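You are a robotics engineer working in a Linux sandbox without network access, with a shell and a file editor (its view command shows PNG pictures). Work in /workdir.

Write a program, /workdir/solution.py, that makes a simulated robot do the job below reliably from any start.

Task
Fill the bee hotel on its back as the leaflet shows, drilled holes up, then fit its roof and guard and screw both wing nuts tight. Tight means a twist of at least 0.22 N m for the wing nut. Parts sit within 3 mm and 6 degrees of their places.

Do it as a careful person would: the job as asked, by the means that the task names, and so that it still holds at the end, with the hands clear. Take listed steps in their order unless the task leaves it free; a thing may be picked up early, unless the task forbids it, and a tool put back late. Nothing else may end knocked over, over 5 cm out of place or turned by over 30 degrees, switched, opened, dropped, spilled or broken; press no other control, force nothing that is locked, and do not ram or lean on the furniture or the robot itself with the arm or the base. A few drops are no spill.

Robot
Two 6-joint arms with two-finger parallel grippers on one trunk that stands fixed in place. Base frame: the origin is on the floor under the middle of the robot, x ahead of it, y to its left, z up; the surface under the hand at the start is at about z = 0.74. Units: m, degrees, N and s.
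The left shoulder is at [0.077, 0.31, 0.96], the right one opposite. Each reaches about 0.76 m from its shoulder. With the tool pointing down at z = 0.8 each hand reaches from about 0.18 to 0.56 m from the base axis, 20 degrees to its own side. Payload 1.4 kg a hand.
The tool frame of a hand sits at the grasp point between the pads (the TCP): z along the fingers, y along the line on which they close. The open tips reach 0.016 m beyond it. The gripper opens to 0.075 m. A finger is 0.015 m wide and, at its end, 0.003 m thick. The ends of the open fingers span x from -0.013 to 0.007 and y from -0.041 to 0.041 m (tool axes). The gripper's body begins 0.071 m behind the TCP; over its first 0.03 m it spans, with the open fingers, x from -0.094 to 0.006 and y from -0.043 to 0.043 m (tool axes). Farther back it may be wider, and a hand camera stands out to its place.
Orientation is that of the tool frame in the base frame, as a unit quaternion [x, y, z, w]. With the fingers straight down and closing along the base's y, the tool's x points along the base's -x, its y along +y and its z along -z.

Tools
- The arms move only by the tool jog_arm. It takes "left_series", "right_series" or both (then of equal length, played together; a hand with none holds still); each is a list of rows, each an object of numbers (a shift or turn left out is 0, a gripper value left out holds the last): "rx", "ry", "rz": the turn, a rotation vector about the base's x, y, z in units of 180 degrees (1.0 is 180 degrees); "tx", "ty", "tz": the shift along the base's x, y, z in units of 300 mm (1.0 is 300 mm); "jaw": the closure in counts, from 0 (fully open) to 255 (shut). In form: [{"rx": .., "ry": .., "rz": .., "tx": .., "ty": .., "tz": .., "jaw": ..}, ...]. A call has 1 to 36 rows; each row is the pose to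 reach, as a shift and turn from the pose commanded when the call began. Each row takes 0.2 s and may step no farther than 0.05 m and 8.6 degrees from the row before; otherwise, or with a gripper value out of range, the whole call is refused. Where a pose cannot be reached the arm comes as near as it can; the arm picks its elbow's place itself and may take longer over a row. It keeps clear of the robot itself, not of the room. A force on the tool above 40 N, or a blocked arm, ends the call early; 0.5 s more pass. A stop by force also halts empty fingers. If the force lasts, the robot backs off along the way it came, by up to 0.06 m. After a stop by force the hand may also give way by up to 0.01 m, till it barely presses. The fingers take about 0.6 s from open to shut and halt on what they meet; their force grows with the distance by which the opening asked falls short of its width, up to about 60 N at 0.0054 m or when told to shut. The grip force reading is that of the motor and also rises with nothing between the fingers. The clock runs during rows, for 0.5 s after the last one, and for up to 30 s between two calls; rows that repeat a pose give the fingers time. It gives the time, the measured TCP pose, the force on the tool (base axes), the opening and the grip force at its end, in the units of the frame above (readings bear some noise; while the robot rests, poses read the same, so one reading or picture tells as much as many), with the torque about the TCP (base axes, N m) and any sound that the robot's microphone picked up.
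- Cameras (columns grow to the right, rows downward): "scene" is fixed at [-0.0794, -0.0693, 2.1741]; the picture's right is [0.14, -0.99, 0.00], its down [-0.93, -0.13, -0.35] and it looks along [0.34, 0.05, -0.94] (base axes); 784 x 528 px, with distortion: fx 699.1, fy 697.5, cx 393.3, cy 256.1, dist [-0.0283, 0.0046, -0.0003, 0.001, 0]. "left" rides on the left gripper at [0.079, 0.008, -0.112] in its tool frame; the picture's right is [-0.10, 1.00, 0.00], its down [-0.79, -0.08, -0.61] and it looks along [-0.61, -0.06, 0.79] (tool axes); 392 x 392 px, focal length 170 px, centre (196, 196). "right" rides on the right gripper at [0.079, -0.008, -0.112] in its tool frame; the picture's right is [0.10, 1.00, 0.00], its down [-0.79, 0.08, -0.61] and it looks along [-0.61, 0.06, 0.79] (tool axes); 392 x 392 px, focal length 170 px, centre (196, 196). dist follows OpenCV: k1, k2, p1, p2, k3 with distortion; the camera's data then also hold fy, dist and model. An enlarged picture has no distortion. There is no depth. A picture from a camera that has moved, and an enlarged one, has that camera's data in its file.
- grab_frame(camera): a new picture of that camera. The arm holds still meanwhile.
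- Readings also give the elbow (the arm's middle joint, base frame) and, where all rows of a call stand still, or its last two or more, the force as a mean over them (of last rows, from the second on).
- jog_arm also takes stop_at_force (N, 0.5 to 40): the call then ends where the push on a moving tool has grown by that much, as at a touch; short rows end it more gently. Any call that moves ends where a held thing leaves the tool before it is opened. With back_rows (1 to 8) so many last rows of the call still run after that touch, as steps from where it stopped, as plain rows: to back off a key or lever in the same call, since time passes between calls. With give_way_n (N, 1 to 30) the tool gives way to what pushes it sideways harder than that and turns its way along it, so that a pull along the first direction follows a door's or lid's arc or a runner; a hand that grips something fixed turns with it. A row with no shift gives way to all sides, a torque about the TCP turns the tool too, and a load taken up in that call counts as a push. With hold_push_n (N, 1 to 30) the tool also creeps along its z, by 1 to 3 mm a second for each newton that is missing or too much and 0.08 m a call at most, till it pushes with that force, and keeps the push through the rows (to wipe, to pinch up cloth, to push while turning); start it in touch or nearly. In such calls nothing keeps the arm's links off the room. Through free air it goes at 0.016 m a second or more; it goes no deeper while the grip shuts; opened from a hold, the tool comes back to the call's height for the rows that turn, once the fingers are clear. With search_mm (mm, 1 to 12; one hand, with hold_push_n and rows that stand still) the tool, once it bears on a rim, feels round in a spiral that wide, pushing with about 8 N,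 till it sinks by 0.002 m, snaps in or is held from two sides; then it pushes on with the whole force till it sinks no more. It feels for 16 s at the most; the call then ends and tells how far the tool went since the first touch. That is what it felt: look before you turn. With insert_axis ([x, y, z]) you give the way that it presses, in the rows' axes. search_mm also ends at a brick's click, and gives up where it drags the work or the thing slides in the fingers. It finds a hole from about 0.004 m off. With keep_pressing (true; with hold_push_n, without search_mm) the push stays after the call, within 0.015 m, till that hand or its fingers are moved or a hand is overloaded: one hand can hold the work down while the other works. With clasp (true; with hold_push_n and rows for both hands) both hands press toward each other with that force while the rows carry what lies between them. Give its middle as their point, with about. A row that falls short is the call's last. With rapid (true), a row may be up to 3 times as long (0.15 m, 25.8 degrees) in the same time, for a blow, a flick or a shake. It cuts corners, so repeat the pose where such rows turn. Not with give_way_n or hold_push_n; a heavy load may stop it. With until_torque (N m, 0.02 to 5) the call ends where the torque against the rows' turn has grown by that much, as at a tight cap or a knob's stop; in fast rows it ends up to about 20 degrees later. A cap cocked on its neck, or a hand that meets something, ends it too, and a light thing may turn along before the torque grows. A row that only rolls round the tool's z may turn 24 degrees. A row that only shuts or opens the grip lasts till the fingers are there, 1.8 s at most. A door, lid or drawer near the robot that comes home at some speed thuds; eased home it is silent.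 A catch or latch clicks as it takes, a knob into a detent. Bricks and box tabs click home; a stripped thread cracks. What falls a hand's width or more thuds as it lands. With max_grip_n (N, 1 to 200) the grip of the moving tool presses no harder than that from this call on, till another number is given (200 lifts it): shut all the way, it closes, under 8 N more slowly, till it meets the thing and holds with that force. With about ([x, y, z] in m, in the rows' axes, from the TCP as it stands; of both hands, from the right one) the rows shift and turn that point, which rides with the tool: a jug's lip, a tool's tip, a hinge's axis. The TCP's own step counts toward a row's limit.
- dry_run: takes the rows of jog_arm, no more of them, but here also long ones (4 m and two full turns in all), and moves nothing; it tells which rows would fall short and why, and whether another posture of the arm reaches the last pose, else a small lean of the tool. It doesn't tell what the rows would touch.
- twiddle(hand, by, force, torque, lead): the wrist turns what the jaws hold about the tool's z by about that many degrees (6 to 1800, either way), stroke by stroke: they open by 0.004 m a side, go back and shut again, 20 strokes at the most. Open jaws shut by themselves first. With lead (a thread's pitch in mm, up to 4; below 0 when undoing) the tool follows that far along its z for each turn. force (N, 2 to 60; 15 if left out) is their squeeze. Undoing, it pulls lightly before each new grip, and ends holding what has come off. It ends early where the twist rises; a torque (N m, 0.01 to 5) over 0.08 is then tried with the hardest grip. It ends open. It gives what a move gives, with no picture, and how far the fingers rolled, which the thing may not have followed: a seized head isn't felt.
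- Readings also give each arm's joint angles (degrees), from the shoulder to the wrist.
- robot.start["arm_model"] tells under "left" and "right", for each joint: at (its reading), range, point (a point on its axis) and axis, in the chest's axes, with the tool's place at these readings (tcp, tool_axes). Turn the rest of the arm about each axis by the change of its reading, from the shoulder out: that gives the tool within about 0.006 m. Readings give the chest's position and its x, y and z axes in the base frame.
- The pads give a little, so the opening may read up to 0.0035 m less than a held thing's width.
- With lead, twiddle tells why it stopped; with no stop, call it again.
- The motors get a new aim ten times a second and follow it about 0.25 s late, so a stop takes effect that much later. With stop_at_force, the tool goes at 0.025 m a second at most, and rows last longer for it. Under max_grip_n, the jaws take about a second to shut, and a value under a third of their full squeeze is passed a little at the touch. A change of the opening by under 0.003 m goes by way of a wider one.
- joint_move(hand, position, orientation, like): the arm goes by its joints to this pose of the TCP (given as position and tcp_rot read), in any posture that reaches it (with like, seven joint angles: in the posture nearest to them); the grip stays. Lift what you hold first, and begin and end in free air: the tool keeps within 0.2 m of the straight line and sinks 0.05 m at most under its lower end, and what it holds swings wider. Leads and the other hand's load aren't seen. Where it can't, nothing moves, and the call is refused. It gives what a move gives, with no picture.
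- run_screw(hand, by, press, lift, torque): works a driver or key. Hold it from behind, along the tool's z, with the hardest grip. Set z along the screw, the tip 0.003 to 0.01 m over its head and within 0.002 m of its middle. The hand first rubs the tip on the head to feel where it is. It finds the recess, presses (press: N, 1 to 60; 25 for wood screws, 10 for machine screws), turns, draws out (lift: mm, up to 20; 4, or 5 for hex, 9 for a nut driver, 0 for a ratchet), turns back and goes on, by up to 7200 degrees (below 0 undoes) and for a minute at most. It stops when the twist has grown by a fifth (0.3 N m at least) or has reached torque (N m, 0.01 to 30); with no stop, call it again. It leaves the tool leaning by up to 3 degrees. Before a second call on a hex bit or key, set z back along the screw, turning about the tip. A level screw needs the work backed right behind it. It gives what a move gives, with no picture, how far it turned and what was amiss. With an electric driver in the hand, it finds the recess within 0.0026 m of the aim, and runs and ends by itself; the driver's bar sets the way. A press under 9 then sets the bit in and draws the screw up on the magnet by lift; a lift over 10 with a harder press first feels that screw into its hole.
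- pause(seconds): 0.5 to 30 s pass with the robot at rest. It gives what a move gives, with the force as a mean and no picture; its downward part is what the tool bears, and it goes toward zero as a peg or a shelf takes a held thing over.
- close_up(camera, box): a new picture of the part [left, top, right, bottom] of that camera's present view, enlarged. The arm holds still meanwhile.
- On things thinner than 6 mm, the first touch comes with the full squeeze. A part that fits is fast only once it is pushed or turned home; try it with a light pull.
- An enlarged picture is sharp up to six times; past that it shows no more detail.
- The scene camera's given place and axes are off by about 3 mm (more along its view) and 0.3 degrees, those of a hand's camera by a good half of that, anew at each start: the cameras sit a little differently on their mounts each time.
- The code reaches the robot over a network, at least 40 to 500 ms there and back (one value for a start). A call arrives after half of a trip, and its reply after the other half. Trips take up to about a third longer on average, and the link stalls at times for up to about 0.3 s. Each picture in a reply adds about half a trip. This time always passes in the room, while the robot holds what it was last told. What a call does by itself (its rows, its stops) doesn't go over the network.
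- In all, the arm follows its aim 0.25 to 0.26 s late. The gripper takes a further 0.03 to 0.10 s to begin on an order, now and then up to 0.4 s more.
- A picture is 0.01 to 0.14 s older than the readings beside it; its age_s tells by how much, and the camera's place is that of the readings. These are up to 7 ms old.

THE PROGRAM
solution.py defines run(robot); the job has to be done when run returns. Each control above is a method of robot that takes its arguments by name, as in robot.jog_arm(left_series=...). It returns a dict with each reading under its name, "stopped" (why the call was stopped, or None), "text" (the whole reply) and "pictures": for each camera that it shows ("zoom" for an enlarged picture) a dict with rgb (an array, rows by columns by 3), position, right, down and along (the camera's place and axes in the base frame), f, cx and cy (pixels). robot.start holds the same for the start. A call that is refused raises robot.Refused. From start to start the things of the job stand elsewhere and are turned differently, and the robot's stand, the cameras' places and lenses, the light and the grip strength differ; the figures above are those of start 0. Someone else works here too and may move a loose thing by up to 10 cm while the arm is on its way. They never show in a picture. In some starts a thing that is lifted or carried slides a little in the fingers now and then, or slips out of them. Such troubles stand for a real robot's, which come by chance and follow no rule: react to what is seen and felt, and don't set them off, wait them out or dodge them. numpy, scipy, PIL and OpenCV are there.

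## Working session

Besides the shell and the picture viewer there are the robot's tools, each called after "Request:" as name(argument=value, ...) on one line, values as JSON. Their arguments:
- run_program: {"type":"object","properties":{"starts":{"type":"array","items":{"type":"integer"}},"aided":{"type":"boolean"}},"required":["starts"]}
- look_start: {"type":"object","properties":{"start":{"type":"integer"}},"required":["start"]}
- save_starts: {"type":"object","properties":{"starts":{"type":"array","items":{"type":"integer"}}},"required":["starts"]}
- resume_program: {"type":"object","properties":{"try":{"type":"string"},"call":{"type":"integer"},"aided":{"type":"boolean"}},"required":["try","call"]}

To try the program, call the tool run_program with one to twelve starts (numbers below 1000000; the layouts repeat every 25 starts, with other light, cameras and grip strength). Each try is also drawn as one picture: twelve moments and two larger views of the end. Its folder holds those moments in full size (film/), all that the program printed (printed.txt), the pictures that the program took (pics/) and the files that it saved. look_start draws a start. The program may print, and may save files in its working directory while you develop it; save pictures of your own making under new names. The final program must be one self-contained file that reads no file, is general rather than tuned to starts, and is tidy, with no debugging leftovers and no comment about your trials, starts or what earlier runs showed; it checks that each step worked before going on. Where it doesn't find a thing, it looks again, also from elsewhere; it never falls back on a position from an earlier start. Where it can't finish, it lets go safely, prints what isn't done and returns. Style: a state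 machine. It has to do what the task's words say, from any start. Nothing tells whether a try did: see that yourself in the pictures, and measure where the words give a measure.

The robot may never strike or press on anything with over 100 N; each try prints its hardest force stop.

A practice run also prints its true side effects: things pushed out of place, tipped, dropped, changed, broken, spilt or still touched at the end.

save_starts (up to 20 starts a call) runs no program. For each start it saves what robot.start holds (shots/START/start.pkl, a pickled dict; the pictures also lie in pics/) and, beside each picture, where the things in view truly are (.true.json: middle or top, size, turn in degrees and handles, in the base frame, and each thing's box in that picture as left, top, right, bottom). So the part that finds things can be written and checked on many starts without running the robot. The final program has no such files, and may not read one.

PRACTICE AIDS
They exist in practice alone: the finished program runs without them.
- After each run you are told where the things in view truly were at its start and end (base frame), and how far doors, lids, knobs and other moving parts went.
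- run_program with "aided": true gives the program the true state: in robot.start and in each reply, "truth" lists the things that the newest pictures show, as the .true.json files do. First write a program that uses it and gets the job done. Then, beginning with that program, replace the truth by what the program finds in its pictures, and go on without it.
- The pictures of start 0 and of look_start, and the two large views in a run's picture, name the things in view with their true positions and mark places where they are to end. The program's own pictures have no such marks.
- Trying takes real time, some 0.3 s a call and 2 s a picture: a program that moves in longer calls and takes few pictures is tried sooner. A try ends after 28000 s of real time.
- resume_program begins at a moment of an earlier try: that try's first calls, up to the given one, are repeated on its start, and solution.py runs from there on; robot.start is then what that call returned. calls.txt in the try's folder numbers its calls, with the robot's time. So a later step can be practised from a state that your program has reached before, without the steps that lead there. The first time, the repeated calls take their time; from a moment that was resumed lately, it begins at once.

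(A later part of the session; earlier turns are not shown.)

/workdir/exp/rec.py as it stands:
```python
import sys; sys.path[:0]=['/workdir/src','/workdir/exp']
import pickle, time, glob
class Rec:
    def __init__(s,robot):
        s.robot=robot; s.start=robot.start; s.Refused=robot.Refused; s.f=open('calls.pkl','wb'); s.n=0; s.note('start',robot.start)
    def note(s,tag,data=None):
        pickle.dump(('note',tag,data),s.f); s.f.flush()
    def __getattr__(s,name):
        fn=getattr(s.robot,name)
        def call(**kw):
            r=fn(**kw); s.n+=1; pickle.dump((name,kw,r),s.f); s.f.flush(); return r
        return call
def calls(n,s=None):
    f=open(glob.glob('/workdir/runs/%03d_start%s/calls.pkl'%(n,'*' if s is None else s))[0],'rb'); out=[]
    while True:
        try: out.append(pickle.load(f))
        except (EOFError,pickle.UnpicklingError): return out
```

```bash
cd /workdir; cat exp/ends.py; grep -h tighten runs/034_start*/log.txt | cut -c1-120; grep -h "SETBACK" runs/034_start*/log.txt | cut -c1-140; python exp/ends.py 034 125 133 156 159 63 95 155
```

```text
import sys,glob,cv2,numpy as np
ims=[]
for s in sys.argv[2:]:
    f=sorted(glob.glob('/workdir/runs/%s_start%s/ov/*_hotel.jpg'%(sys.argv[1],s)))[-1]
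    im=cv2.resize(cv2.imread(f),(250,250),interpolation=cv2.INTER_AREA); cv2.putText(im,s,(3,16),0,.6,(0,255,255),2); ims.append(im)
ims+=[0*ims[0]]*(-len(ims)%4)
cv2.imwrite('/workdir/v/a.png',np.vstack([np.hstack(ims[k:k+4]) for k in range(0,len(ims),4)]))
    tighten 908 True q6 64 -> 98 0.24 0.27 0.31 0.32 0.35 0.41 0.44
    tighten 1049 True q6 -45 -> -6 0.18 0.25 0.24 0.29 0.33 0.38 0.38 0.42 0.44
    tighten 886 True q6 14 -> -22 0.20 0.23 0.28 0.31 0.33 0.37 0.40 0.44
    tighten 1003 True q6 60 -> 95 0.21 0.28 0.30 0.34 0.37 0.41 0.41 0.45
    tighten 953 True q6 15 -> -20 0.18 0.25 0.26 0.30 0.33 0.37 0.39 0.43
    tighten 1067 False q6 79 -> 102 0.18 0.21 0.23 0.31
    tighten 1080 True q6 -64 -> -43 0.26 0.32 0.36 0.38 0.43
    tighten 928 True q6 -20 -> -54 0.20 0.24 0.28 0.31 0.34 0.35 0.42
    tighten 1048 True q6 -75 -> -39 0.19 0.21 0.27 0.31 0.32 0.36 0.38 0.43
    tighten 811 True q6 50 -> 5 0.18 0.20 0.26 0.28 0.31 0.32 0.37 0.38 0.41 0.45
    tighten 932 False q6 81 -> 100 0.21 0.23 0.28 0.31
    tighten 945 True q6 -68 -> -46 0.25 0.29 0.34 0.38 0.43
    tighten 875 True q6 12 -> -24 0.21 0.22 0.27 0.32 0.33 0.38 0.40 0.44
    tighten 964 False q6 81 -> 101 0.21 0.24 0.28 0.30
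    tighten 977 True q6 -66 -> -39 0.24 0.30 0.32 0.35 0.41 0.43
    tighten 1094 True q6 16 -> -20 0.20 0.24 0.25 0.31 0.33 0.37 0.38 0.43
    tighten 831 True q6 23 -> 57 0.21 0.24 0.31 0.32 0.33 0.36 0.41 0.43
    tighten 956 True q6 4 -> -31 0.22 0.24 0.30 0.35 0.38 0.39 0.41 0.46
  SETBACK 395 Slip the bamboo cane left the fingers
  SETBACK 597 Slip the drilled block left the fingers
  SETBACK 180 Setback the long divider did not go in
  SETBACK 402 Slip the birch log left the fingers
  SETBACK 402 Slip the bamboo cane left the fingers
  SETBACK 237 Setback the short divider did not go in
  SETBACK 689 Setback stopped in row 3 (left hand): the held thing left the tool; the commanded pose is now the measured one
  SETBACK 1329 Setback stopped in row 13 (right hand): the force on the tool passed its limit at 40 N (the readings are from after the stop)
```

View /workdir/v/a.png

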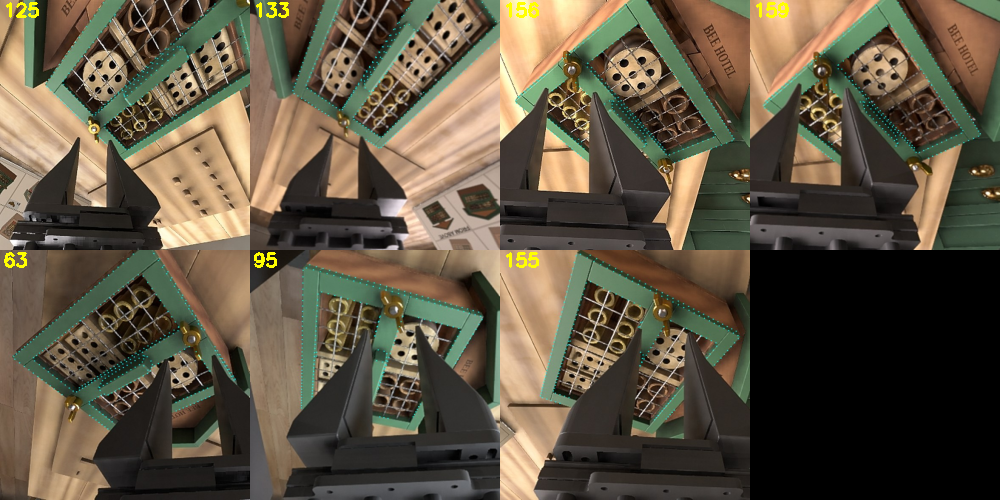

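```bash
cd /workdir/exp && cat t65.py; sed -n 60,200p devrun.py
```

```text
from replay import *
import re
ims=[]
for path in sorted(glob.glob('/workdir/runs/03[12]_start*/log.txt')):
    L=open(path).read().split('\n'); name=path.split('/')[-2]
    ks=[i for i,l in enumerate(L) if re.match(r'VERIFY \d+ .*#14$',l)]
    if not ks: continue
    i=ks[-1]; n=int(L[i].split()[1])
    j=state(name,n); G.log=open('/dev/null','w'); arm=j.crew.active; R=G.robot
    k=n+1
    while R.C[k-1-R.base][0]=='jog_arm': k+=1
    seek(j,k); j.scout.see_hotel(arm); part=j.thing
    f=j.scout.see_part(arm.look(part.middle,.1),part)
    print(name,'q%.2f'%f.quality,j.world.offset(f,j.places[0])*1000)
    if name[4:] in('start100','start101','start103','start45','start16','start102'): ims.append(cv2.resize(draw(G.view,[f],j.world.solids(part)),(330,330)))
cv2.imwrite('/workdir/v/a.png',np.vstack([np.hstack(ims[:3]),np.hstack(ims[3:6])])[...,::-1])
    if G.fits: f=G.fits[-1]; log('    side q%.2f'%f.quality,mm(difference(f.T,c.T)),'across %.2f'%abs(unit(G.view.eye-arm.T[:3,3])@arm.T[:3,1]))
    else: log('    side NONE')
    return r
@wrap_(Scout,'see_part')
def _(o,s,v,t,*a):
    f=o(s,v,t,*a); log('    part',ncall(),'q%.2f'%f.quality,mm(difference(f.T,t.T))); snap('part',G.view,[f],s.world.solids(t)); return f
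@wrap_(Scout,'see_hooked')
def _(o,s,vs,t):
    f=o(s,vs,t); log('    hooked',ncall(),'q%.2f'%f.quality,mm(difference(f.T,t.T))); G.hooked=(vs,f); return f
@wrap_(Finder,'again')
def _(o,s,t,*a):
    f=o(s,t,*a); log('    again',ncall(),'q%.2f'%f.quality,len(s.views),mm(np.r_[f.middle-t.middle,difference(f.T,t.T)[3:]]))
    for k,v in enumerate(s.views[:3] if len(s.views)<9 else []): snap('again%d'%k,v,[f])
    return f
@wrap_(Scout,'add')
def _(o,s,finder,w,*a):
    before=list(s.world.things); t0=time.process_time(); o(s,finder,w,*a)
    log('    found',', '.join('%s(%.3f %.3f t%.0f q%.2f)'%(t.kind.name.split()[-1],*t.middle[:2],angle_between(t.T[:3,2],Z),t.quality) for t in s.world.things if t not in before or t.kind in FIXED[2:] and len(finder.views)>9),'missing',{k.name:n for k,n in s.world.missing(w).items()},'%.0fs'%(time.process_time()-t0))
    if G.pics:
        p=finder.plan(TRAY+.03); im=np.clip((p.colour.astype(np.float32)**2-.02)*300,0,255).astype(np.uint8)
        for t in s.world.known():
            for u in ((apply(t.T,t.shape.points)[:,:2]-p.low)/p.cell).astype(int): cv2.circle(im,(int(u[1]),int(u[0])),0,(0,255,255))
        cv2.imwrite('ov/%04d_plan.jpg'%ncall(),im[::-1,::-1,::-1])
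_cal=S.calibrate
def cal(f):
    r=_cal(f)
    if len({x.arm for x in f})>1: log('    calib',r[1],*[(a.side,a.offsets,a.shift*1000) for a in G.job.crew.arms])
    return r
S.calibrate=cal
@wrap_(Job,'plan')
def _(o,s,things):
    t0=time.process_time(); t=o(s,things)
    if t is None: log('    plan NONE')
    elif s.state is State.INSPECT or t.thing is not s.thing:
        rel=t.release; log('    plan',t.arm.side[0],where(t.thing),'r%.2f lean %.0f skew %.0f gap %.0f ->'%(norm((t.thing.middle-ARM_BASE[t.arm.side])[:2]),lean_of(t.T),math.degrees(norm(difference(t.hand,t.grip.T)[3:])),t.gap*1e3),'place' if rel.place else 'spot (%.2f %.2f) yaw %.0f tilt %.0f'%(*rel.T[:2,3],heading(rel.T[:,0]),angle_between(rel.T[:3,2],Z)),'lean %.0f cost %.1f %.1fs'%(lean_of(rel.T@t.grip.T),t.cost,time.process_time()-t0))
    return t
@wrap_(Handler,'grasp')
def _(o,s,t):
    e=mm(difference(t.arm.T,t.T))
    try: o(s,t)
    finally: log('    grasp',ncall(),e,'gap %.1f of %.1f'%(t.arm.gap*1e3,t.grip.width*1e3),'sag',t.arm.sag)
@wrap_(Handler,'lower')
def _(o,s,arm,place,line,top,goal):
    G.trace=[]; G.line=(line,goal)
    try: r=o(s,arm,place,line,top,goal)
    finally: G.line=None
    log('    lower',ncall(),'goal %.0f'%(goal*1e3),'ok' if r else 'STUCK',' '.join(G.trace)); return r
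G.line=None
for nm in ('glide','wiggle'):
    def mk(nm):
        def f(o,s,*a,**k):
            o(s,*a,**k)
            if G.line:
                line,goal=G.line; c=G.job.world.one(CASE).T; b=s.load.thing.shape; pt=np.r_[b.middle[:2],b.middle[2]-b.half[2]*np.sign((s.T@s.load.T)[2,2])]
                d=c[:3,:3].T@(apply(s.T@s.load.T,pt)-apply(line(goal)@s.load.T,pt))*1000; G.trace.append('%s(%.1f %.1f %.0f)'%('w' if nm=='wiggle' else '',d[0],d[1],d[2]+goal*1000))
        return f
    wrap_(Arm,nm)(mk(nm))
@wrap_(Handler,'centre')
def _(o,s,log_,off): log('    centre',ncall(),off*1000); o(s,log_,off); log('    centred',ncall())
_nestle=Handler.nestle
def nestle(arm,T,side):
    if G.line: G.trace.append('N%+d'%side)
    _nestle(arm,T,side)
    if G.line: G.trace.append('[%.0f]'%((arm.T-G.line[0](0))[2,3]*1000))
Handler.nestle=staticmethod(nestle)
@wrap_(Arm,'jump')
def _(o,s,q): T=s.T; o(s,q); log('    jump',ncall(),s.side,mm(difference(s.T,T)) if s.stops or ncall()>3 else '')
@wrap_(Handler,'tighten')
def _(o,s,arm):
    q=arm.q[5]; n=ncall(); G.tw=[]; r=o(s,arm); log('    tighten',n,r,'q6 %.0f -> %.0f'%(q,arm.q[5]),' '.join(G.tw)); G.tw=None; return r
G.tw=None
@wrap_(Arm,'push')
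def _(o,s,f,t=0.0):
    o(s,f,t)
    if G.tw is not None and t: G.tw.append('%.2f'%(MIRROR[s.side]*(s.aim-s.sag-s.q)[5]*STIFFNESS[5]))
@wrap_(Arm,'read')
def _(o,s,r):
    o(s,r)
    if G.log and r is not G.robot.start:
        for l in r['text'].split('\n'):
            if any(w in l for w in ('sound','heard','stopped','out of reach')): log('      !',ncall(),l[:170])
@wrap_(Job,'setback')
def _(o,s,t): log('  SETBACK',ncall(),type(t).__name__,t); return o(s,t)
@wrap_(Finder,'sole')
def _(o,s,*a): hold_lock(s); return o(s,*a)
G.lock=None
def hold_lock(finder):
    if len(finder.views)>9 and G.lock is None: G.lock=open('/tmp/lock%d'%(os.getpid()%2),'w'); fcntl.flock(G.lock,fcntl.LOCK_EX)
class Stop(Exception): pass
def load_state(name,n):
    return Up(open('/workdir/runs/%s/st/%04d.pkl'%(name,n),'rb')).load()
def upgrade(j):
    for a in j.crew.arms: a.__dict__.setdefault('stops',0); a.__dict__.setdefault('synced',0)
    j.crew.__dict__.setdefault('helper',None); j.planner.__dict__.setdefault('covered',None)
    if j.world.one(BENCH) and not j.world.one(COUNTER): j.world.things.append(Thing(COUNTER,levelled(j.world.one(BENCH).T,TABLE)))
def main(robot,resume=None,stop=None,edit=None):
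    G.robot=Rec(robot); G.log=open('log.txt','w'); os.makedirs('ov',exist_ok=True); os.makedirs('st',exist_ok=True)
    if resume: G.job=load_state(*resume); G.base=resume[1]; upgrade(G.job)
    else: G.job=Job(G.robot)
    if edit: edit(G.job)
    last=[None]
    def enter(name):
        def f(o,s):
            if G.lock: G.lock.close(); G.lock=None
            if last[0]!=ncall(): last[0]=ncall(); Pk(open('st/%04d.pkl'%ncall(),'wb')).dump(s)
            if name!='choose' or True: log('%s %d t%.0f cpu%.0f #%d'%(name.upper(),ncall(),clock(),time.process_time(),len(PLACES)-len(s.places)))
            if stop and stop(s) or os.path.exists('/workdir/STOP') or os.path.exists('STOP'): raise Stop
            return o(s)
        return f
    for st in State:
        if st is not State.END: wrap_(Job,st.name.lower())(enter(st.name.lower()))
    try: G.job.run()
    except Stop: print('stopped')
    except Exception: log(traceback.format_exc()); print(traceback.format_exc()[-500:])
```

```bash
cd /workdir; wc -l src/*.py; cat solution.py
```

```text
   263 src/arm.py
    56 src/calib.py
    88 src/cam.py
   235 src/find.py
   115 src/fit.py
   140 src/geom.py
   239 src/handle.py
   241 src/job.py
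    62 src/kin.py
   123 src/kinds.py
    89 src/plan.py
   289 src/planner.py
   377 src/scout.py
   131 src/shape.py
   201 src/things.py
   176 src/world.py
  2825 total
## Context 8 (from 20:05): memory cut, specks fallback, exp/build.py -> final.py (copy to solution.py for validation), exp/sv.py = recorded surveys (dataset(name)), t34 = detection test
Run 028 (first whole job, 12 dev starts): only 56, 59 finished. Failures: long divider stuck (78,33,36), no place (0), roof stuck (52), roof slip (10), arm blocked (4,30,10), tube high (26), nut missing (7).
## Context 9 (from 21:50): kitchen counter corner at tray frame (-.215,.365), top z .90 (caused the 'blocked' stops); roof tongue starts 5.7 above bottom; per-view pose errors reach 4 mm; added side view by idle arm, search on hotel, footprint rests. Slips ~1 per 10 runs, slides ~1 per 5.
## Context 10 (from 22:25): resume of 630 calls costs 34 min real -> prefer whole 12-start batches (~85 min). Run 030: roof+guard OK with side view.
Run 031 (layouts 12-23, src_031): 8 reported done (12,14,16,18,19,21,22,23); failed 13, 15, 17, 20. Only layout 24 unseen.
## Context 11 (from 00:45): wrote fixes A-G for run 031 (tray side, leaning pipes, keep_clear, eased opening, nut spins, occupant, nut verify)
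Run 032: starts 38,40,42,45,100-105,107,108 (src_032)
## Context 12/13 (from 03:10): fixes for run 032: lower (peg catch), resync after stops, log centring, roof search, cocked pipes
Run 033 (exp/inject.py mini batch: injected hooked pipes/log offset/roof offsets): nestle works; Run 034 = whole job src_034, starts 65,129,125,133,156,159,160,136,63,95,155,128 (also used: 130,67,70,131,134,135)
import sys; sys.path[:0]=['/workdir/exp']
from devrun import *
def run(robot): main(robot, stop=lambda j:clock()>3800)
```

```bash
cd /workdir; cat src/kinds.py src/things.py
```

```text
from things import *

UPRIGHT, LYING, ON_EDGE = np.eye(3), turn(Y, 90), turn(X, 90)
END_OVER_END = pose(turn(Y, 180), LENGTH * Z)
HALF_TURN = range(0, 180, 12)
SKEWS = vec(0, -7, 7, -14, 14, -21, 21, -28, 28)


class Grip:
    """A pinch at a point of a thing, which lies `beyond` the TCP. The fingers slant from its axis toward `way`.

    T is the hand's pose in the thing's frame. Shut from a skewed pose, the pads turn the thing to match."""

    def __init__(self, width, point, way, slant, beyond=0.008, cost=0.0, frame=np.eye(4)):
        R, point = tool_axes(way, slant), vec(*point)
        T = pose(R, point - beyond * R[:, 2])
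        self.skewed = frame @ np.array([turned(T, turn(cross(R[:, 1], Z), skew), point) for skew in SKEWS])
        self.T, self.width, self.cost = self.skewed[0], width, cost


def top_grips(widths, frames=(np.eye(4),)):
    """Pinches near the top of a filling, for its width across each way."""
    return [Grip(width, (0, 0, LENGTH - depth), way, slant, beyond, cost + 40 * (width - min(widths.values())), frame)
            for way, width in widths.items() for frame in frames for slant in range(-90, 91, 5)
            for depth, beyond, cost in ((0.004, 0.008, 0.4), (0.008, 0.011, 0.8), (0.018, 0.0105, 0.2), (0.018, 0.006, 0.0))]


def divider_grips():
    return [Grip(0.0078, (x, 0, LENGTH - depth), 0, slant, cost=cost + abs(x) * 50)
            for x in (-0.04, -0.02, -0.012, 0.012, 0.02, 0.04) for slant in range(-30, 31, 10) for depth, cost in ((0.011, 0), (0.005, 0.5))]


def case_grips():
    spots = [(0.0157, (x, b * 0.0662), 0) for x in (-0.04, -0.014, 0.014, 0.04) for b in (-1, 1)]
    spots += [(0.0159, (a * 0.077, y), 90) for y in (-0.03, 0.03) for a in (-1, 1)]
    return [Grip(width, (*point, RIM - depth), way + back, slant, cost=cost + 30 * min(map(abs, point)))
            for width, point, way in spots for back in (0, 180) for slant in range(-20, 41, 10)
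            for depth, cost in ((0.014, 0), (0.004, 4))]


def roof_grips():
    grips = []
    for a in (-1, 1):
        along = unit([a * ROOF_FOOT, -ROOF_APEX, 0])
        ridge = vec(0, ROOF_APEX + ROOF_BOARD / abs(along[0]) / 2, ROOF_TOP - 0.011)
        grips += [Grip(ROOF_BOARD, ridge + away * along, heading(along) + back, slant, cost=40 * away)
                  for away in (0.025, 0.04, 0.055) for back in (0, 180) for slant in range(-30, 51, 10)]
    return grips


def nut_grips():
    hub = [Grip(0.0144, (0, 0, 0.011), 0, slant) for slant in range(-60, 61, 10)]
    wings = [Grip(0.0354, (0, 0, 0.0135), 90, way * slant, 0.0125, 2.0) for way in (-1, 1) for slant in range(50, 141, 5)]
    return hub + wings


class Kind:
    """A sort of thing. A posture is a way in which it rests, the turns about the vertical that look different,
    and the height of its outline. The tint is its redness and yellowness beside the table's."""

    def __init__(self, name, shape, postures, tint=None, grips=(), turns=1, reversible=False, weight=0.0, squeeze=20):
        self.name, self.shape, self.postures, self.tint = name, shape, postures, tint
        self.grips, self.weight, self.squeeze = grips, weight, squeeze
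        self.symmetries = np.array([pose(turn(Z, 360 * k / turns)) @ flip for k in range(turns)
                                    for flip in (np.eye(4), END_OVER_END)[:1 + reversible]])

    def resting(self, R, x, y, support):
        """Its pose when it rests, turned by R, with its middle over (x, y)."""
        middle = R @ self.shape.middle
        return pose(R, vec(x - middle[0], y - middle[1], support - (self.shape.corners @ R[2]).min()))


def round_postures(radius):
    return [(UPRIGHT, [0], LENGTH), (LYING, HALF_TURN, 1.2 * radius)]


BOTH_ENDS = (np.eye(4), END_OVER_END)
DIVIDER_POSTURES = [(UPRIGHT, range(0, 180, 3), LENGTH)]
TRUNK, WRIST = Kind("trunk", trunk_shape(), []), Kind("wrist", wrist_shape(), [])
COUNTER = Kind("counter", counter_shape(), [])
BENCH = Kind("tray", tray_shape(), [(UPRIGHT, np.arange(-6, 6.1, 0.75), 0.004)])
BOARD = Kind("parts board", board_shape(), [(UPRIGHT, np.arange(-15, 15.1, 1.5), 0.008)])
LEAFLET = Kind("leaflet", leaflet_shape(), [(UPRIGHT, np.arange(-25, 25.1, 1), 0.003)], (-0.1, -0.1))
CASE = Kind("case", case_shape(), [(UPRIGHT, range(0, 180, 6), RIM)], (0.1, -0.02), case_grips(), weight=5.4, squeeze=60)
LONG_DIVIDER = Kind("long divider", divider_shape(0.0735, True), DIVIDER_POSTURES, None, divider_grips(), 2, weight=0.3, squeeze=55)
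SHORT_DIVIDER = Kind("short divider", divider_shape(0.0625, False), DIVIDER_POSTURES, None, divider_grips(), 2, weight=0.3, squeeze=55)
CANE = Kind("bamboo cane", pipe_shape(0.009, 0.0054), round_postures(0.009), (0.01, 0.2), top_grips({0: 0.018}), 24, True)
TUBE = Kind("nesting tube", pipe_shape(0.012, 0.0089), round_postures(0.012), (0.08, 0.07), top_grips({0: 0.024}), 24, True)
BLOCK = Kind("drilled block", block_shape(), [(UPRIGHT, HALF_TURN, LENGTH), (LYING, HALF_TURN, 0.029), (ON_EDGE, HALF_TURN, 0.051)],
             None, top_grips({0: 0.0508, 90: 0.0288}, BOTH_ENDS), 2, weight=0.4, squeeze=35)
LOG = Kind("birch log", log_shape(), round_postures(0.025), None, top_grips({0: 0.05}, BOTH_ENDS), 24, weight=0.6, squeeze=35)
ROOF = Kind("roof", roof_shape(), [(UPRIGHT, range(0, 360, 4), ROOF_TOP)], (-0.3, 0.0), roof_grips(), weight=2.0, squeeze=55)
GUARD = Kind("guard", guard_shape(), [(UPRIGHT, range(0, 180, 4), GUARD_PLATE)], (-0.3, 0.0),
             [Grip(0.0112, (0, 0, 0.018), 0, slant) for slant in range(-20, 31, 10)], 2, weight=0.5, squeeze=35)
NUT = Kind("wing nut", nut_shape(), [(UPRIGHT, HALF_TURN, 0.014), (turn(X, 107), range(0, 360, 15), 0.009)], (0.03, 0.25),
           nut_grips(), 2)
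GROUND, FIXED, DRILLED = (BENCH, BOARD), (TRUNK, COUNTER, BENCH, BOARD, LEAFLET), (BLOCK, LOG)
DIVIDERS, PIPES = (LONG_DIVIDER, SHORT_DIVIDER), (CANE, TUBE)


class Place:
    """Where a part belongs, in the case's frame, and how far aside it may be and still go in. On its way down it may
    catch on the case at the levels in `catches`. It may be let go at any of the heights in `releases` above its place."""

    def __init__(self, kind, point, play, catches, releases=(0.0, 0.009, 0.0165, 0.019), yaws=(0,)):
        self.kind, self.T, self.play, self.releases = kind, pose(turn(Z, yaws[0]), point), play, releases
        self.catches = np.subtract(catches, point[2])
        self.entry = self.catches[0]
        self.turns = np.array([pose(turn(Z, yaw - yaws[0])) @ same for yaw in yaws for same in kind.symmetries])
        if kind is LOG:  # It is loose along the case, so the pads have to set it that way.
            self.turns = self.turns[np.abs(self.turns[:, 0, 1]) > 0.85]


ROOF_PLACE = Place(ROOF, (0, 0.0838, 0), 0.0009, [RIM - TONGUE_FOOT - 0.001, LUG_TOP - TONGUE_FOOT - 0.001], [0])
PLACES = [Place(LONG_DIVIDER, (0, 0, FLOOR), 0.0007, [STUD_TOP - 0.002, RIM], [0]),
          Place(SHORT_DIVIDER, (0, 0, FLOOR), 0.0007, [RIM], [0], [90]),
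          *(Place(CANE, (*peg, FLOOR), 0.0023, [RIM, PEG_TOP]) for peg in CANE_PEGS),
          *(Place(TUBE, (*peg, FLOOR), 0.0022, [RIM, PEG_TOP]) for peg in TUBE_PEGS),
          *(Place(BLOCK, (x, -0.031, FLOOR), 0.0012, [RIM, SEPARATOR_TOP]) for x in (0.0196, 0.0534)),
          Place(LOG, (-0.0365, 0.031, FLOOR), 0.002, [RIM]),
          ROOF_PLACE,
          Place(GUARD, (0, 0, RIM), 0.0007, [STUD_TOP], [0]),
          *(Place(NUT, (a * STUD_X, 0, RIM + GUARD_PLATE), 0.0008, [STUD_TOP], [0.006], range(0, 180, 15)) for a in (1, -1))]
from shape import *

TABLE, TRAY = 0.74, 0.748
LENGTH = 0.058
RIM, FLOOR, PEG_TOP, STUD_TOP, STUD_X = 0.072, 0.012, 0.038, 0.094, 0.0786
CANE_PEGS = [(-0.0365 + i * 0.0212, -0.031 + j * 0.0135) for i in (0, 1, -1) for j in (1, -1)]
TUBE_PEGS = [(0.0365 + i * 0.016, 0.031 + j * 0.01325) for j in (1, -1) for i in (1, -1)]
LUG_TOP, SEPARATOR_TOP = 0.0587, 0.032
GUARD_PLATE = 0.007
TRAY_HALF = (0.16, 0.15)
TABLE_FRONT, TABLE_LEFT, TABLE_RIGHT = -0.207, 0.368, -0.962


def case_shape():
    s = Shape(0.005)
    outer, inner, groove, half = (0.085, 0.074), (0.0691, 0.0583), (0.0741, 0.0632), 0.0046
    s.box(-outer[0], outer[0], -outer[1], outer[1], 0, FLOOR, False)
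    for a in (-1, 1):
        s.box(a * groove[0], a * outer[0], -outer[1], outer[1], 0, RIM, False)
        s.box(-outer[0], outer[0], a * groove[1], a * outer[1], 0, RIM, False)
        for b in (-1, 1):
            s.box(a * inner[0], a * outer[0], b * half, b * outer[1], 0, RIM, False)
            s.box(a * half, a * outer[0], b * inner[1], b * outer[1], 0, RIM, False)
            s.path([(a * x, b * y) for x, y in ((groove[0], 0), (groove[0], half), (inner[0], half), inner,
                                                (half, inner[1]), (half, groove[1]), (0, groove[1]))], RIM)
            s.line((a * outer[0], b * outer[1], 0), (a * outer[0], b * outer[1], RIM))
            s.line((a * inner[0], b * half, FLOOR), (a * inner[0], b * half, RIM))
            s.line((a * half, b * inner[1], FLOOR), (a * half, b * inner[1], RIM))
        s.cylinder(a * STUD_X, 0, 0.0029, RIM, STUD_TOP)
        s.prism([(a * 0.017, 0.074), (a * 0.027, 0.074), (a * 0.028, 0.083), (a * 0.0117, 0.083)], 0, LUG_TOP, False)
    for pegs, radius in ((CANE_PEGS, 0.0047), (TUBE_PEGS, 0.0082)):
        for x, y in pegs:
            s.cylinder(x, y, radius, FLOOR, PEG_TOP - 0.0008)
            s.ring(x, y, PEG_TOP, radius - 0.0009)
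    s.box(0.0353, 0.0377, -inner[1], -0.005, FLOOR, SEPARATOR_TOP, False)
    for z in (0, RIM):
        s.path([(a * outer[0], b * outer[1]) for a, b in ((1, 1), (-1, 1), (-1, -1), (1, -1), (1, 1))], z)
    return s


def divider_shape(half, notch_up):
    s, t, n = Shape(), 0.0039, 0.0047
    edge, root, back = (LENGTH, LENGTH - 0.0292, 0) if notch_up else (0, 0.0292, LENGTH)
    outline = [(-half, back), (half, back), (half, edge), (n, edge), (n, root), (-n, root), (-n, edge), (-half, edge)]
    s.plate(outline, t)
    s.box(-half, half, -t, t, root, back, False)
    for a in (-1, 1):
        s.box(a * n, a * half, -t, t, 0, LENGTH, False)
    return s


def pipe_shape(radius, bore):
    s = Shape(0.003)
    s.cylinder(0, 0, radius, 0, LENGTH)
    for z, inward in ((0, 0.0005), (LENGTH, -0.0005)):
        s.ring(0, 0, z + inward, radius - 0.0002)
        s.ring(0, 0, z, bore)
    return s


def block_shape():
    s = Shape()
    s.box(-0.0144, 0.0144, -0.0254, 0.0254, 0, LENGTH)
    return s


def log_shape():
    s = Shape()
    s.cylinder(0, 0, 0.025, 0, LENGTH)
    for z in (0.0003, LENGTH - 0.0003):
        s.ring(0, 0, z, 0.0248)
    return s


ROOF_FOOT, ROOF_APEX, ROOF_BOARD, ROOF_TOP, TONGUE_FOOT = 0.0868, 0.0461, 0.0092, 0.0865, 0.0057


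def roof_shape():
    s = Shape(0.005)
    s.prism([(-ROOF_FOOT, 0), (ROOF_FOOT, 0), (0, ROOF_APEX)], 0, 0.06)
    s.prism([(-0.0103, 0), (-0.0157, -0.009), (0.0157, -0.009), (0.0103, 0)], TONGUE_FOOT, 0.06)
    out = unit([ROOF_APEX, ROOF_FOOT])
    end = vec(0.0983, ROOF_APEX * (1 - 0.0983 / ROOF_FOOT))
    for a in (-1, 1):
        s.prism([(0, ROOF_APEX), end * (a, 1), (end + out * ROOF_BOARD) * (a, 1),
                 (0, ROOF_APEX + ROOF_BOARD / out[1])], 0, ROOF_TOP)
    return s


def guard_shape():
    s = Shape(0.005)
    outer, inner, bar = (0.0868, 0.0719), (0.0712, 0.0602), 0.009
    for z in (0, GUARD_PLATE):
        s.path([(a * outer[0], b * outer[1]) for a, b in ((1, 1), (-1, 1), (-1, -1), (1, -1), (1, 1))], z)
        for b in (-1, 1):
            s.path([(a * inner[0], b * y) for a, y in ((1, bar), (-1, bar), (-1, inner[1]), (1, inner[1]), (1, bar))], z)
    for a in (-1, 1):
        s.box(a * inner[0], a * outer[0], -outer[1], outer[1], 0, GUARD_PLATE, False)
        s.box(-outer[0], outer[0], a * inner[1], a * outer[1], 0, GUARD_PLATE, False)
        s.ring(a * STUD_X, 0, GUARD_PLATE, 0.0035)
    s.box(-outer[0], outer[0], -bar, bar, 0, GUARD_PLATE, False)
    s.box(-0.0287, 0.0287, -0.0056, 0.0056, GUARD_PLATE, 0.0223)
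    return s


def nut_shape():
    s = Shape(0.002)
    s.cylinder(0, 0, 0.0072, 0, 0.0115)
    for z in (0, 0.0115):
        s.ring(0, 0, z, 0.0071)
        s.ring(0, 0, z, 0.0036)
    for a in (-1, 1):
        wing = [(a * x, z) for x, z in ((0.0072, 0.0028), (0.0119, 0.0043), (0.0177, 0.0127), (0.0162, 0.0203),
                                        (0.0114, 0.0203), (0.0072, 0.0115))]
        s.plate(wing, 0.0016)
        s.solid([(x, y, z) for x, z in wing for y in (-0.0016, 0.0016)])
    return s


def tray_shape():
    s = Shape(0.006)
    s.box(-TRAY_HALF[0], TRAY_HALF[0], -TRAY_HALF[1], TRAY_HALF[1], 0, TRAY - TABLE)
    for x, radius, row in ((-0.119, 0.004, np.arange(-0.121, 0.12, 0.048)), (-0.053, 0.007, np.arange(-0.063, 0.12, 0.058))):
        for y in row:
            s.cylinder(x, y, radius, 0.008, 0.018)
            s.ring(x, y, 0.018, radius)
    for x in (0.08, 0.135):
        for y in (0.01, 0.09):
            s.box(x - 0.011, x + 0.011, y - 0.009, y + 0.009, 0.008, 0.018, False)
    s.path([(0.25, TABLE_LEFT), (TABLE_FRONT, TABLE_LEFT), (TABLE_FRONT, -0.3)], 0)
    return s


def board_shape():
    s = Shape(0.006)
    s.box(-TRAY_HALF[0], TRAY_HALF[0], -TRAY_HALF[1], TRAY_HALF[1], 0, TRAY - TABLE)
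    for y in (-0.047, 0.113):
        s.box(-0.103, -0.001, y - 0.005, y + 0.005, 0.008, 0.017)
    for x in (-0.103, -0.025):
        s.cylinder(x, -0.113, 0.002, 0.008, 0.018)
    return s


def leaflet_shape():
    s = Shape(0.008)
    s.solid([(x, y, z) for x, z in ((0, 0), (0.149, 0.26), (0.17, 0)) for y in (-0.21, 0.21)])
    s.line((0, -0.21, 0.003), (0, 0.21, 0.003))
    for y in (-0.21, 0.21):
        s.line((0, y, 0.003), (0.149, y, 0.26))
    return s


FINGER = ((0.016, -0.005, 0.0045, 0.0022), (-0.015, -0.029, 0.007, 0.0068), (-0.06, -0.08, 0.009, 0.024))


@functools.lru_cache(None)
def hand_shape(gap_mm):
    """The fingers, each a thin tip on a thick root, and the gripper's body, in the tool frame."""
    s = Shape()
    for side in (-1, 1):
        for pair in zip(FINGER, FINGER[1:]):
            s.solid([(x, side * (gap_mm / 2000 + y), z) for z, x0, x1, thick in pair for x in (x0, x1) for y in (0, thick)])
    s.box(-0.094, 0.009, -0.06, 0.06, -0.2, -0.061, False)
    return s


@functools.lru_cache(None)
def hand_spheres(gap_mm, camera_side):
    """Balls that fill the hand, as rows of x, y, z and radius in the tool frame."""
    rows, table = [], np.array(FINGER)[::-1].T
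    for z in (0.0147, 0.01, 0.004, -0.003, -0.011, -0.02, -0.03, -0.042, -0.054):
        x0, x1, thick = (np.interp(z, table[0], column) for column in table[1:])
        for x in np.linspace(x0 + thick / 2, x1 - thick / 2, round((x1 - x0) / max(0.004, 1.2 * thick)) + 1):
            rows += [(x, side * (gap_mm / 2000 + thick / 2), z, thick / 2) for side in (-1, 1)]
    rows += [(x, y, -0.076, 0.02) for x in (-0.08, -0.056, -0.032, -0.008) for y in (-0.032, -0.011, 0.011, 0.032)]
    rows += [(-0.08, 0, -0.103, 0.018)] + [(x, 0, -0.128, 0.01) for x in (0.01, 0.035, 0.06)]
    rows += [(-0.044, 0, z, 0.04) for z in (-0.11, -0.14, -0.17, -0.2, -0.24)]
    return np.array(rows + [(0.087, camera_side * 0.008, -0.124, 0.019)])


def wrist_shape():
    """The room that a hand takes behind its fingers, with its camera and a margin."""
    s = Shape()
    s.box(-0.11, 0.025, -0.07, 0.07, -0.3, -0.05, False)
    s.box(0, 0.12, -0.035, 0.035, -0.16, -0.09, False)
    return s


def counter_shape():
    """The kitchen counter at the table's front left corner, in the tray's frame."""
    s = Shape()
    s.box(-0.8, TABLE_FRONT + 0.002, TABLE_LEFT - 0.018, 0.95, 0, 0.172, False)
    return s


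def trunk_shape():
    s = Shape()
    s.box(-0.3, 0.155, -0.435, 0.435, 0.6, 0.89, False)
    for y in (-0.3, 0.3):
        s.cylinder(0.06, y, 0.065, 0.885, 1.025)
    return s
```

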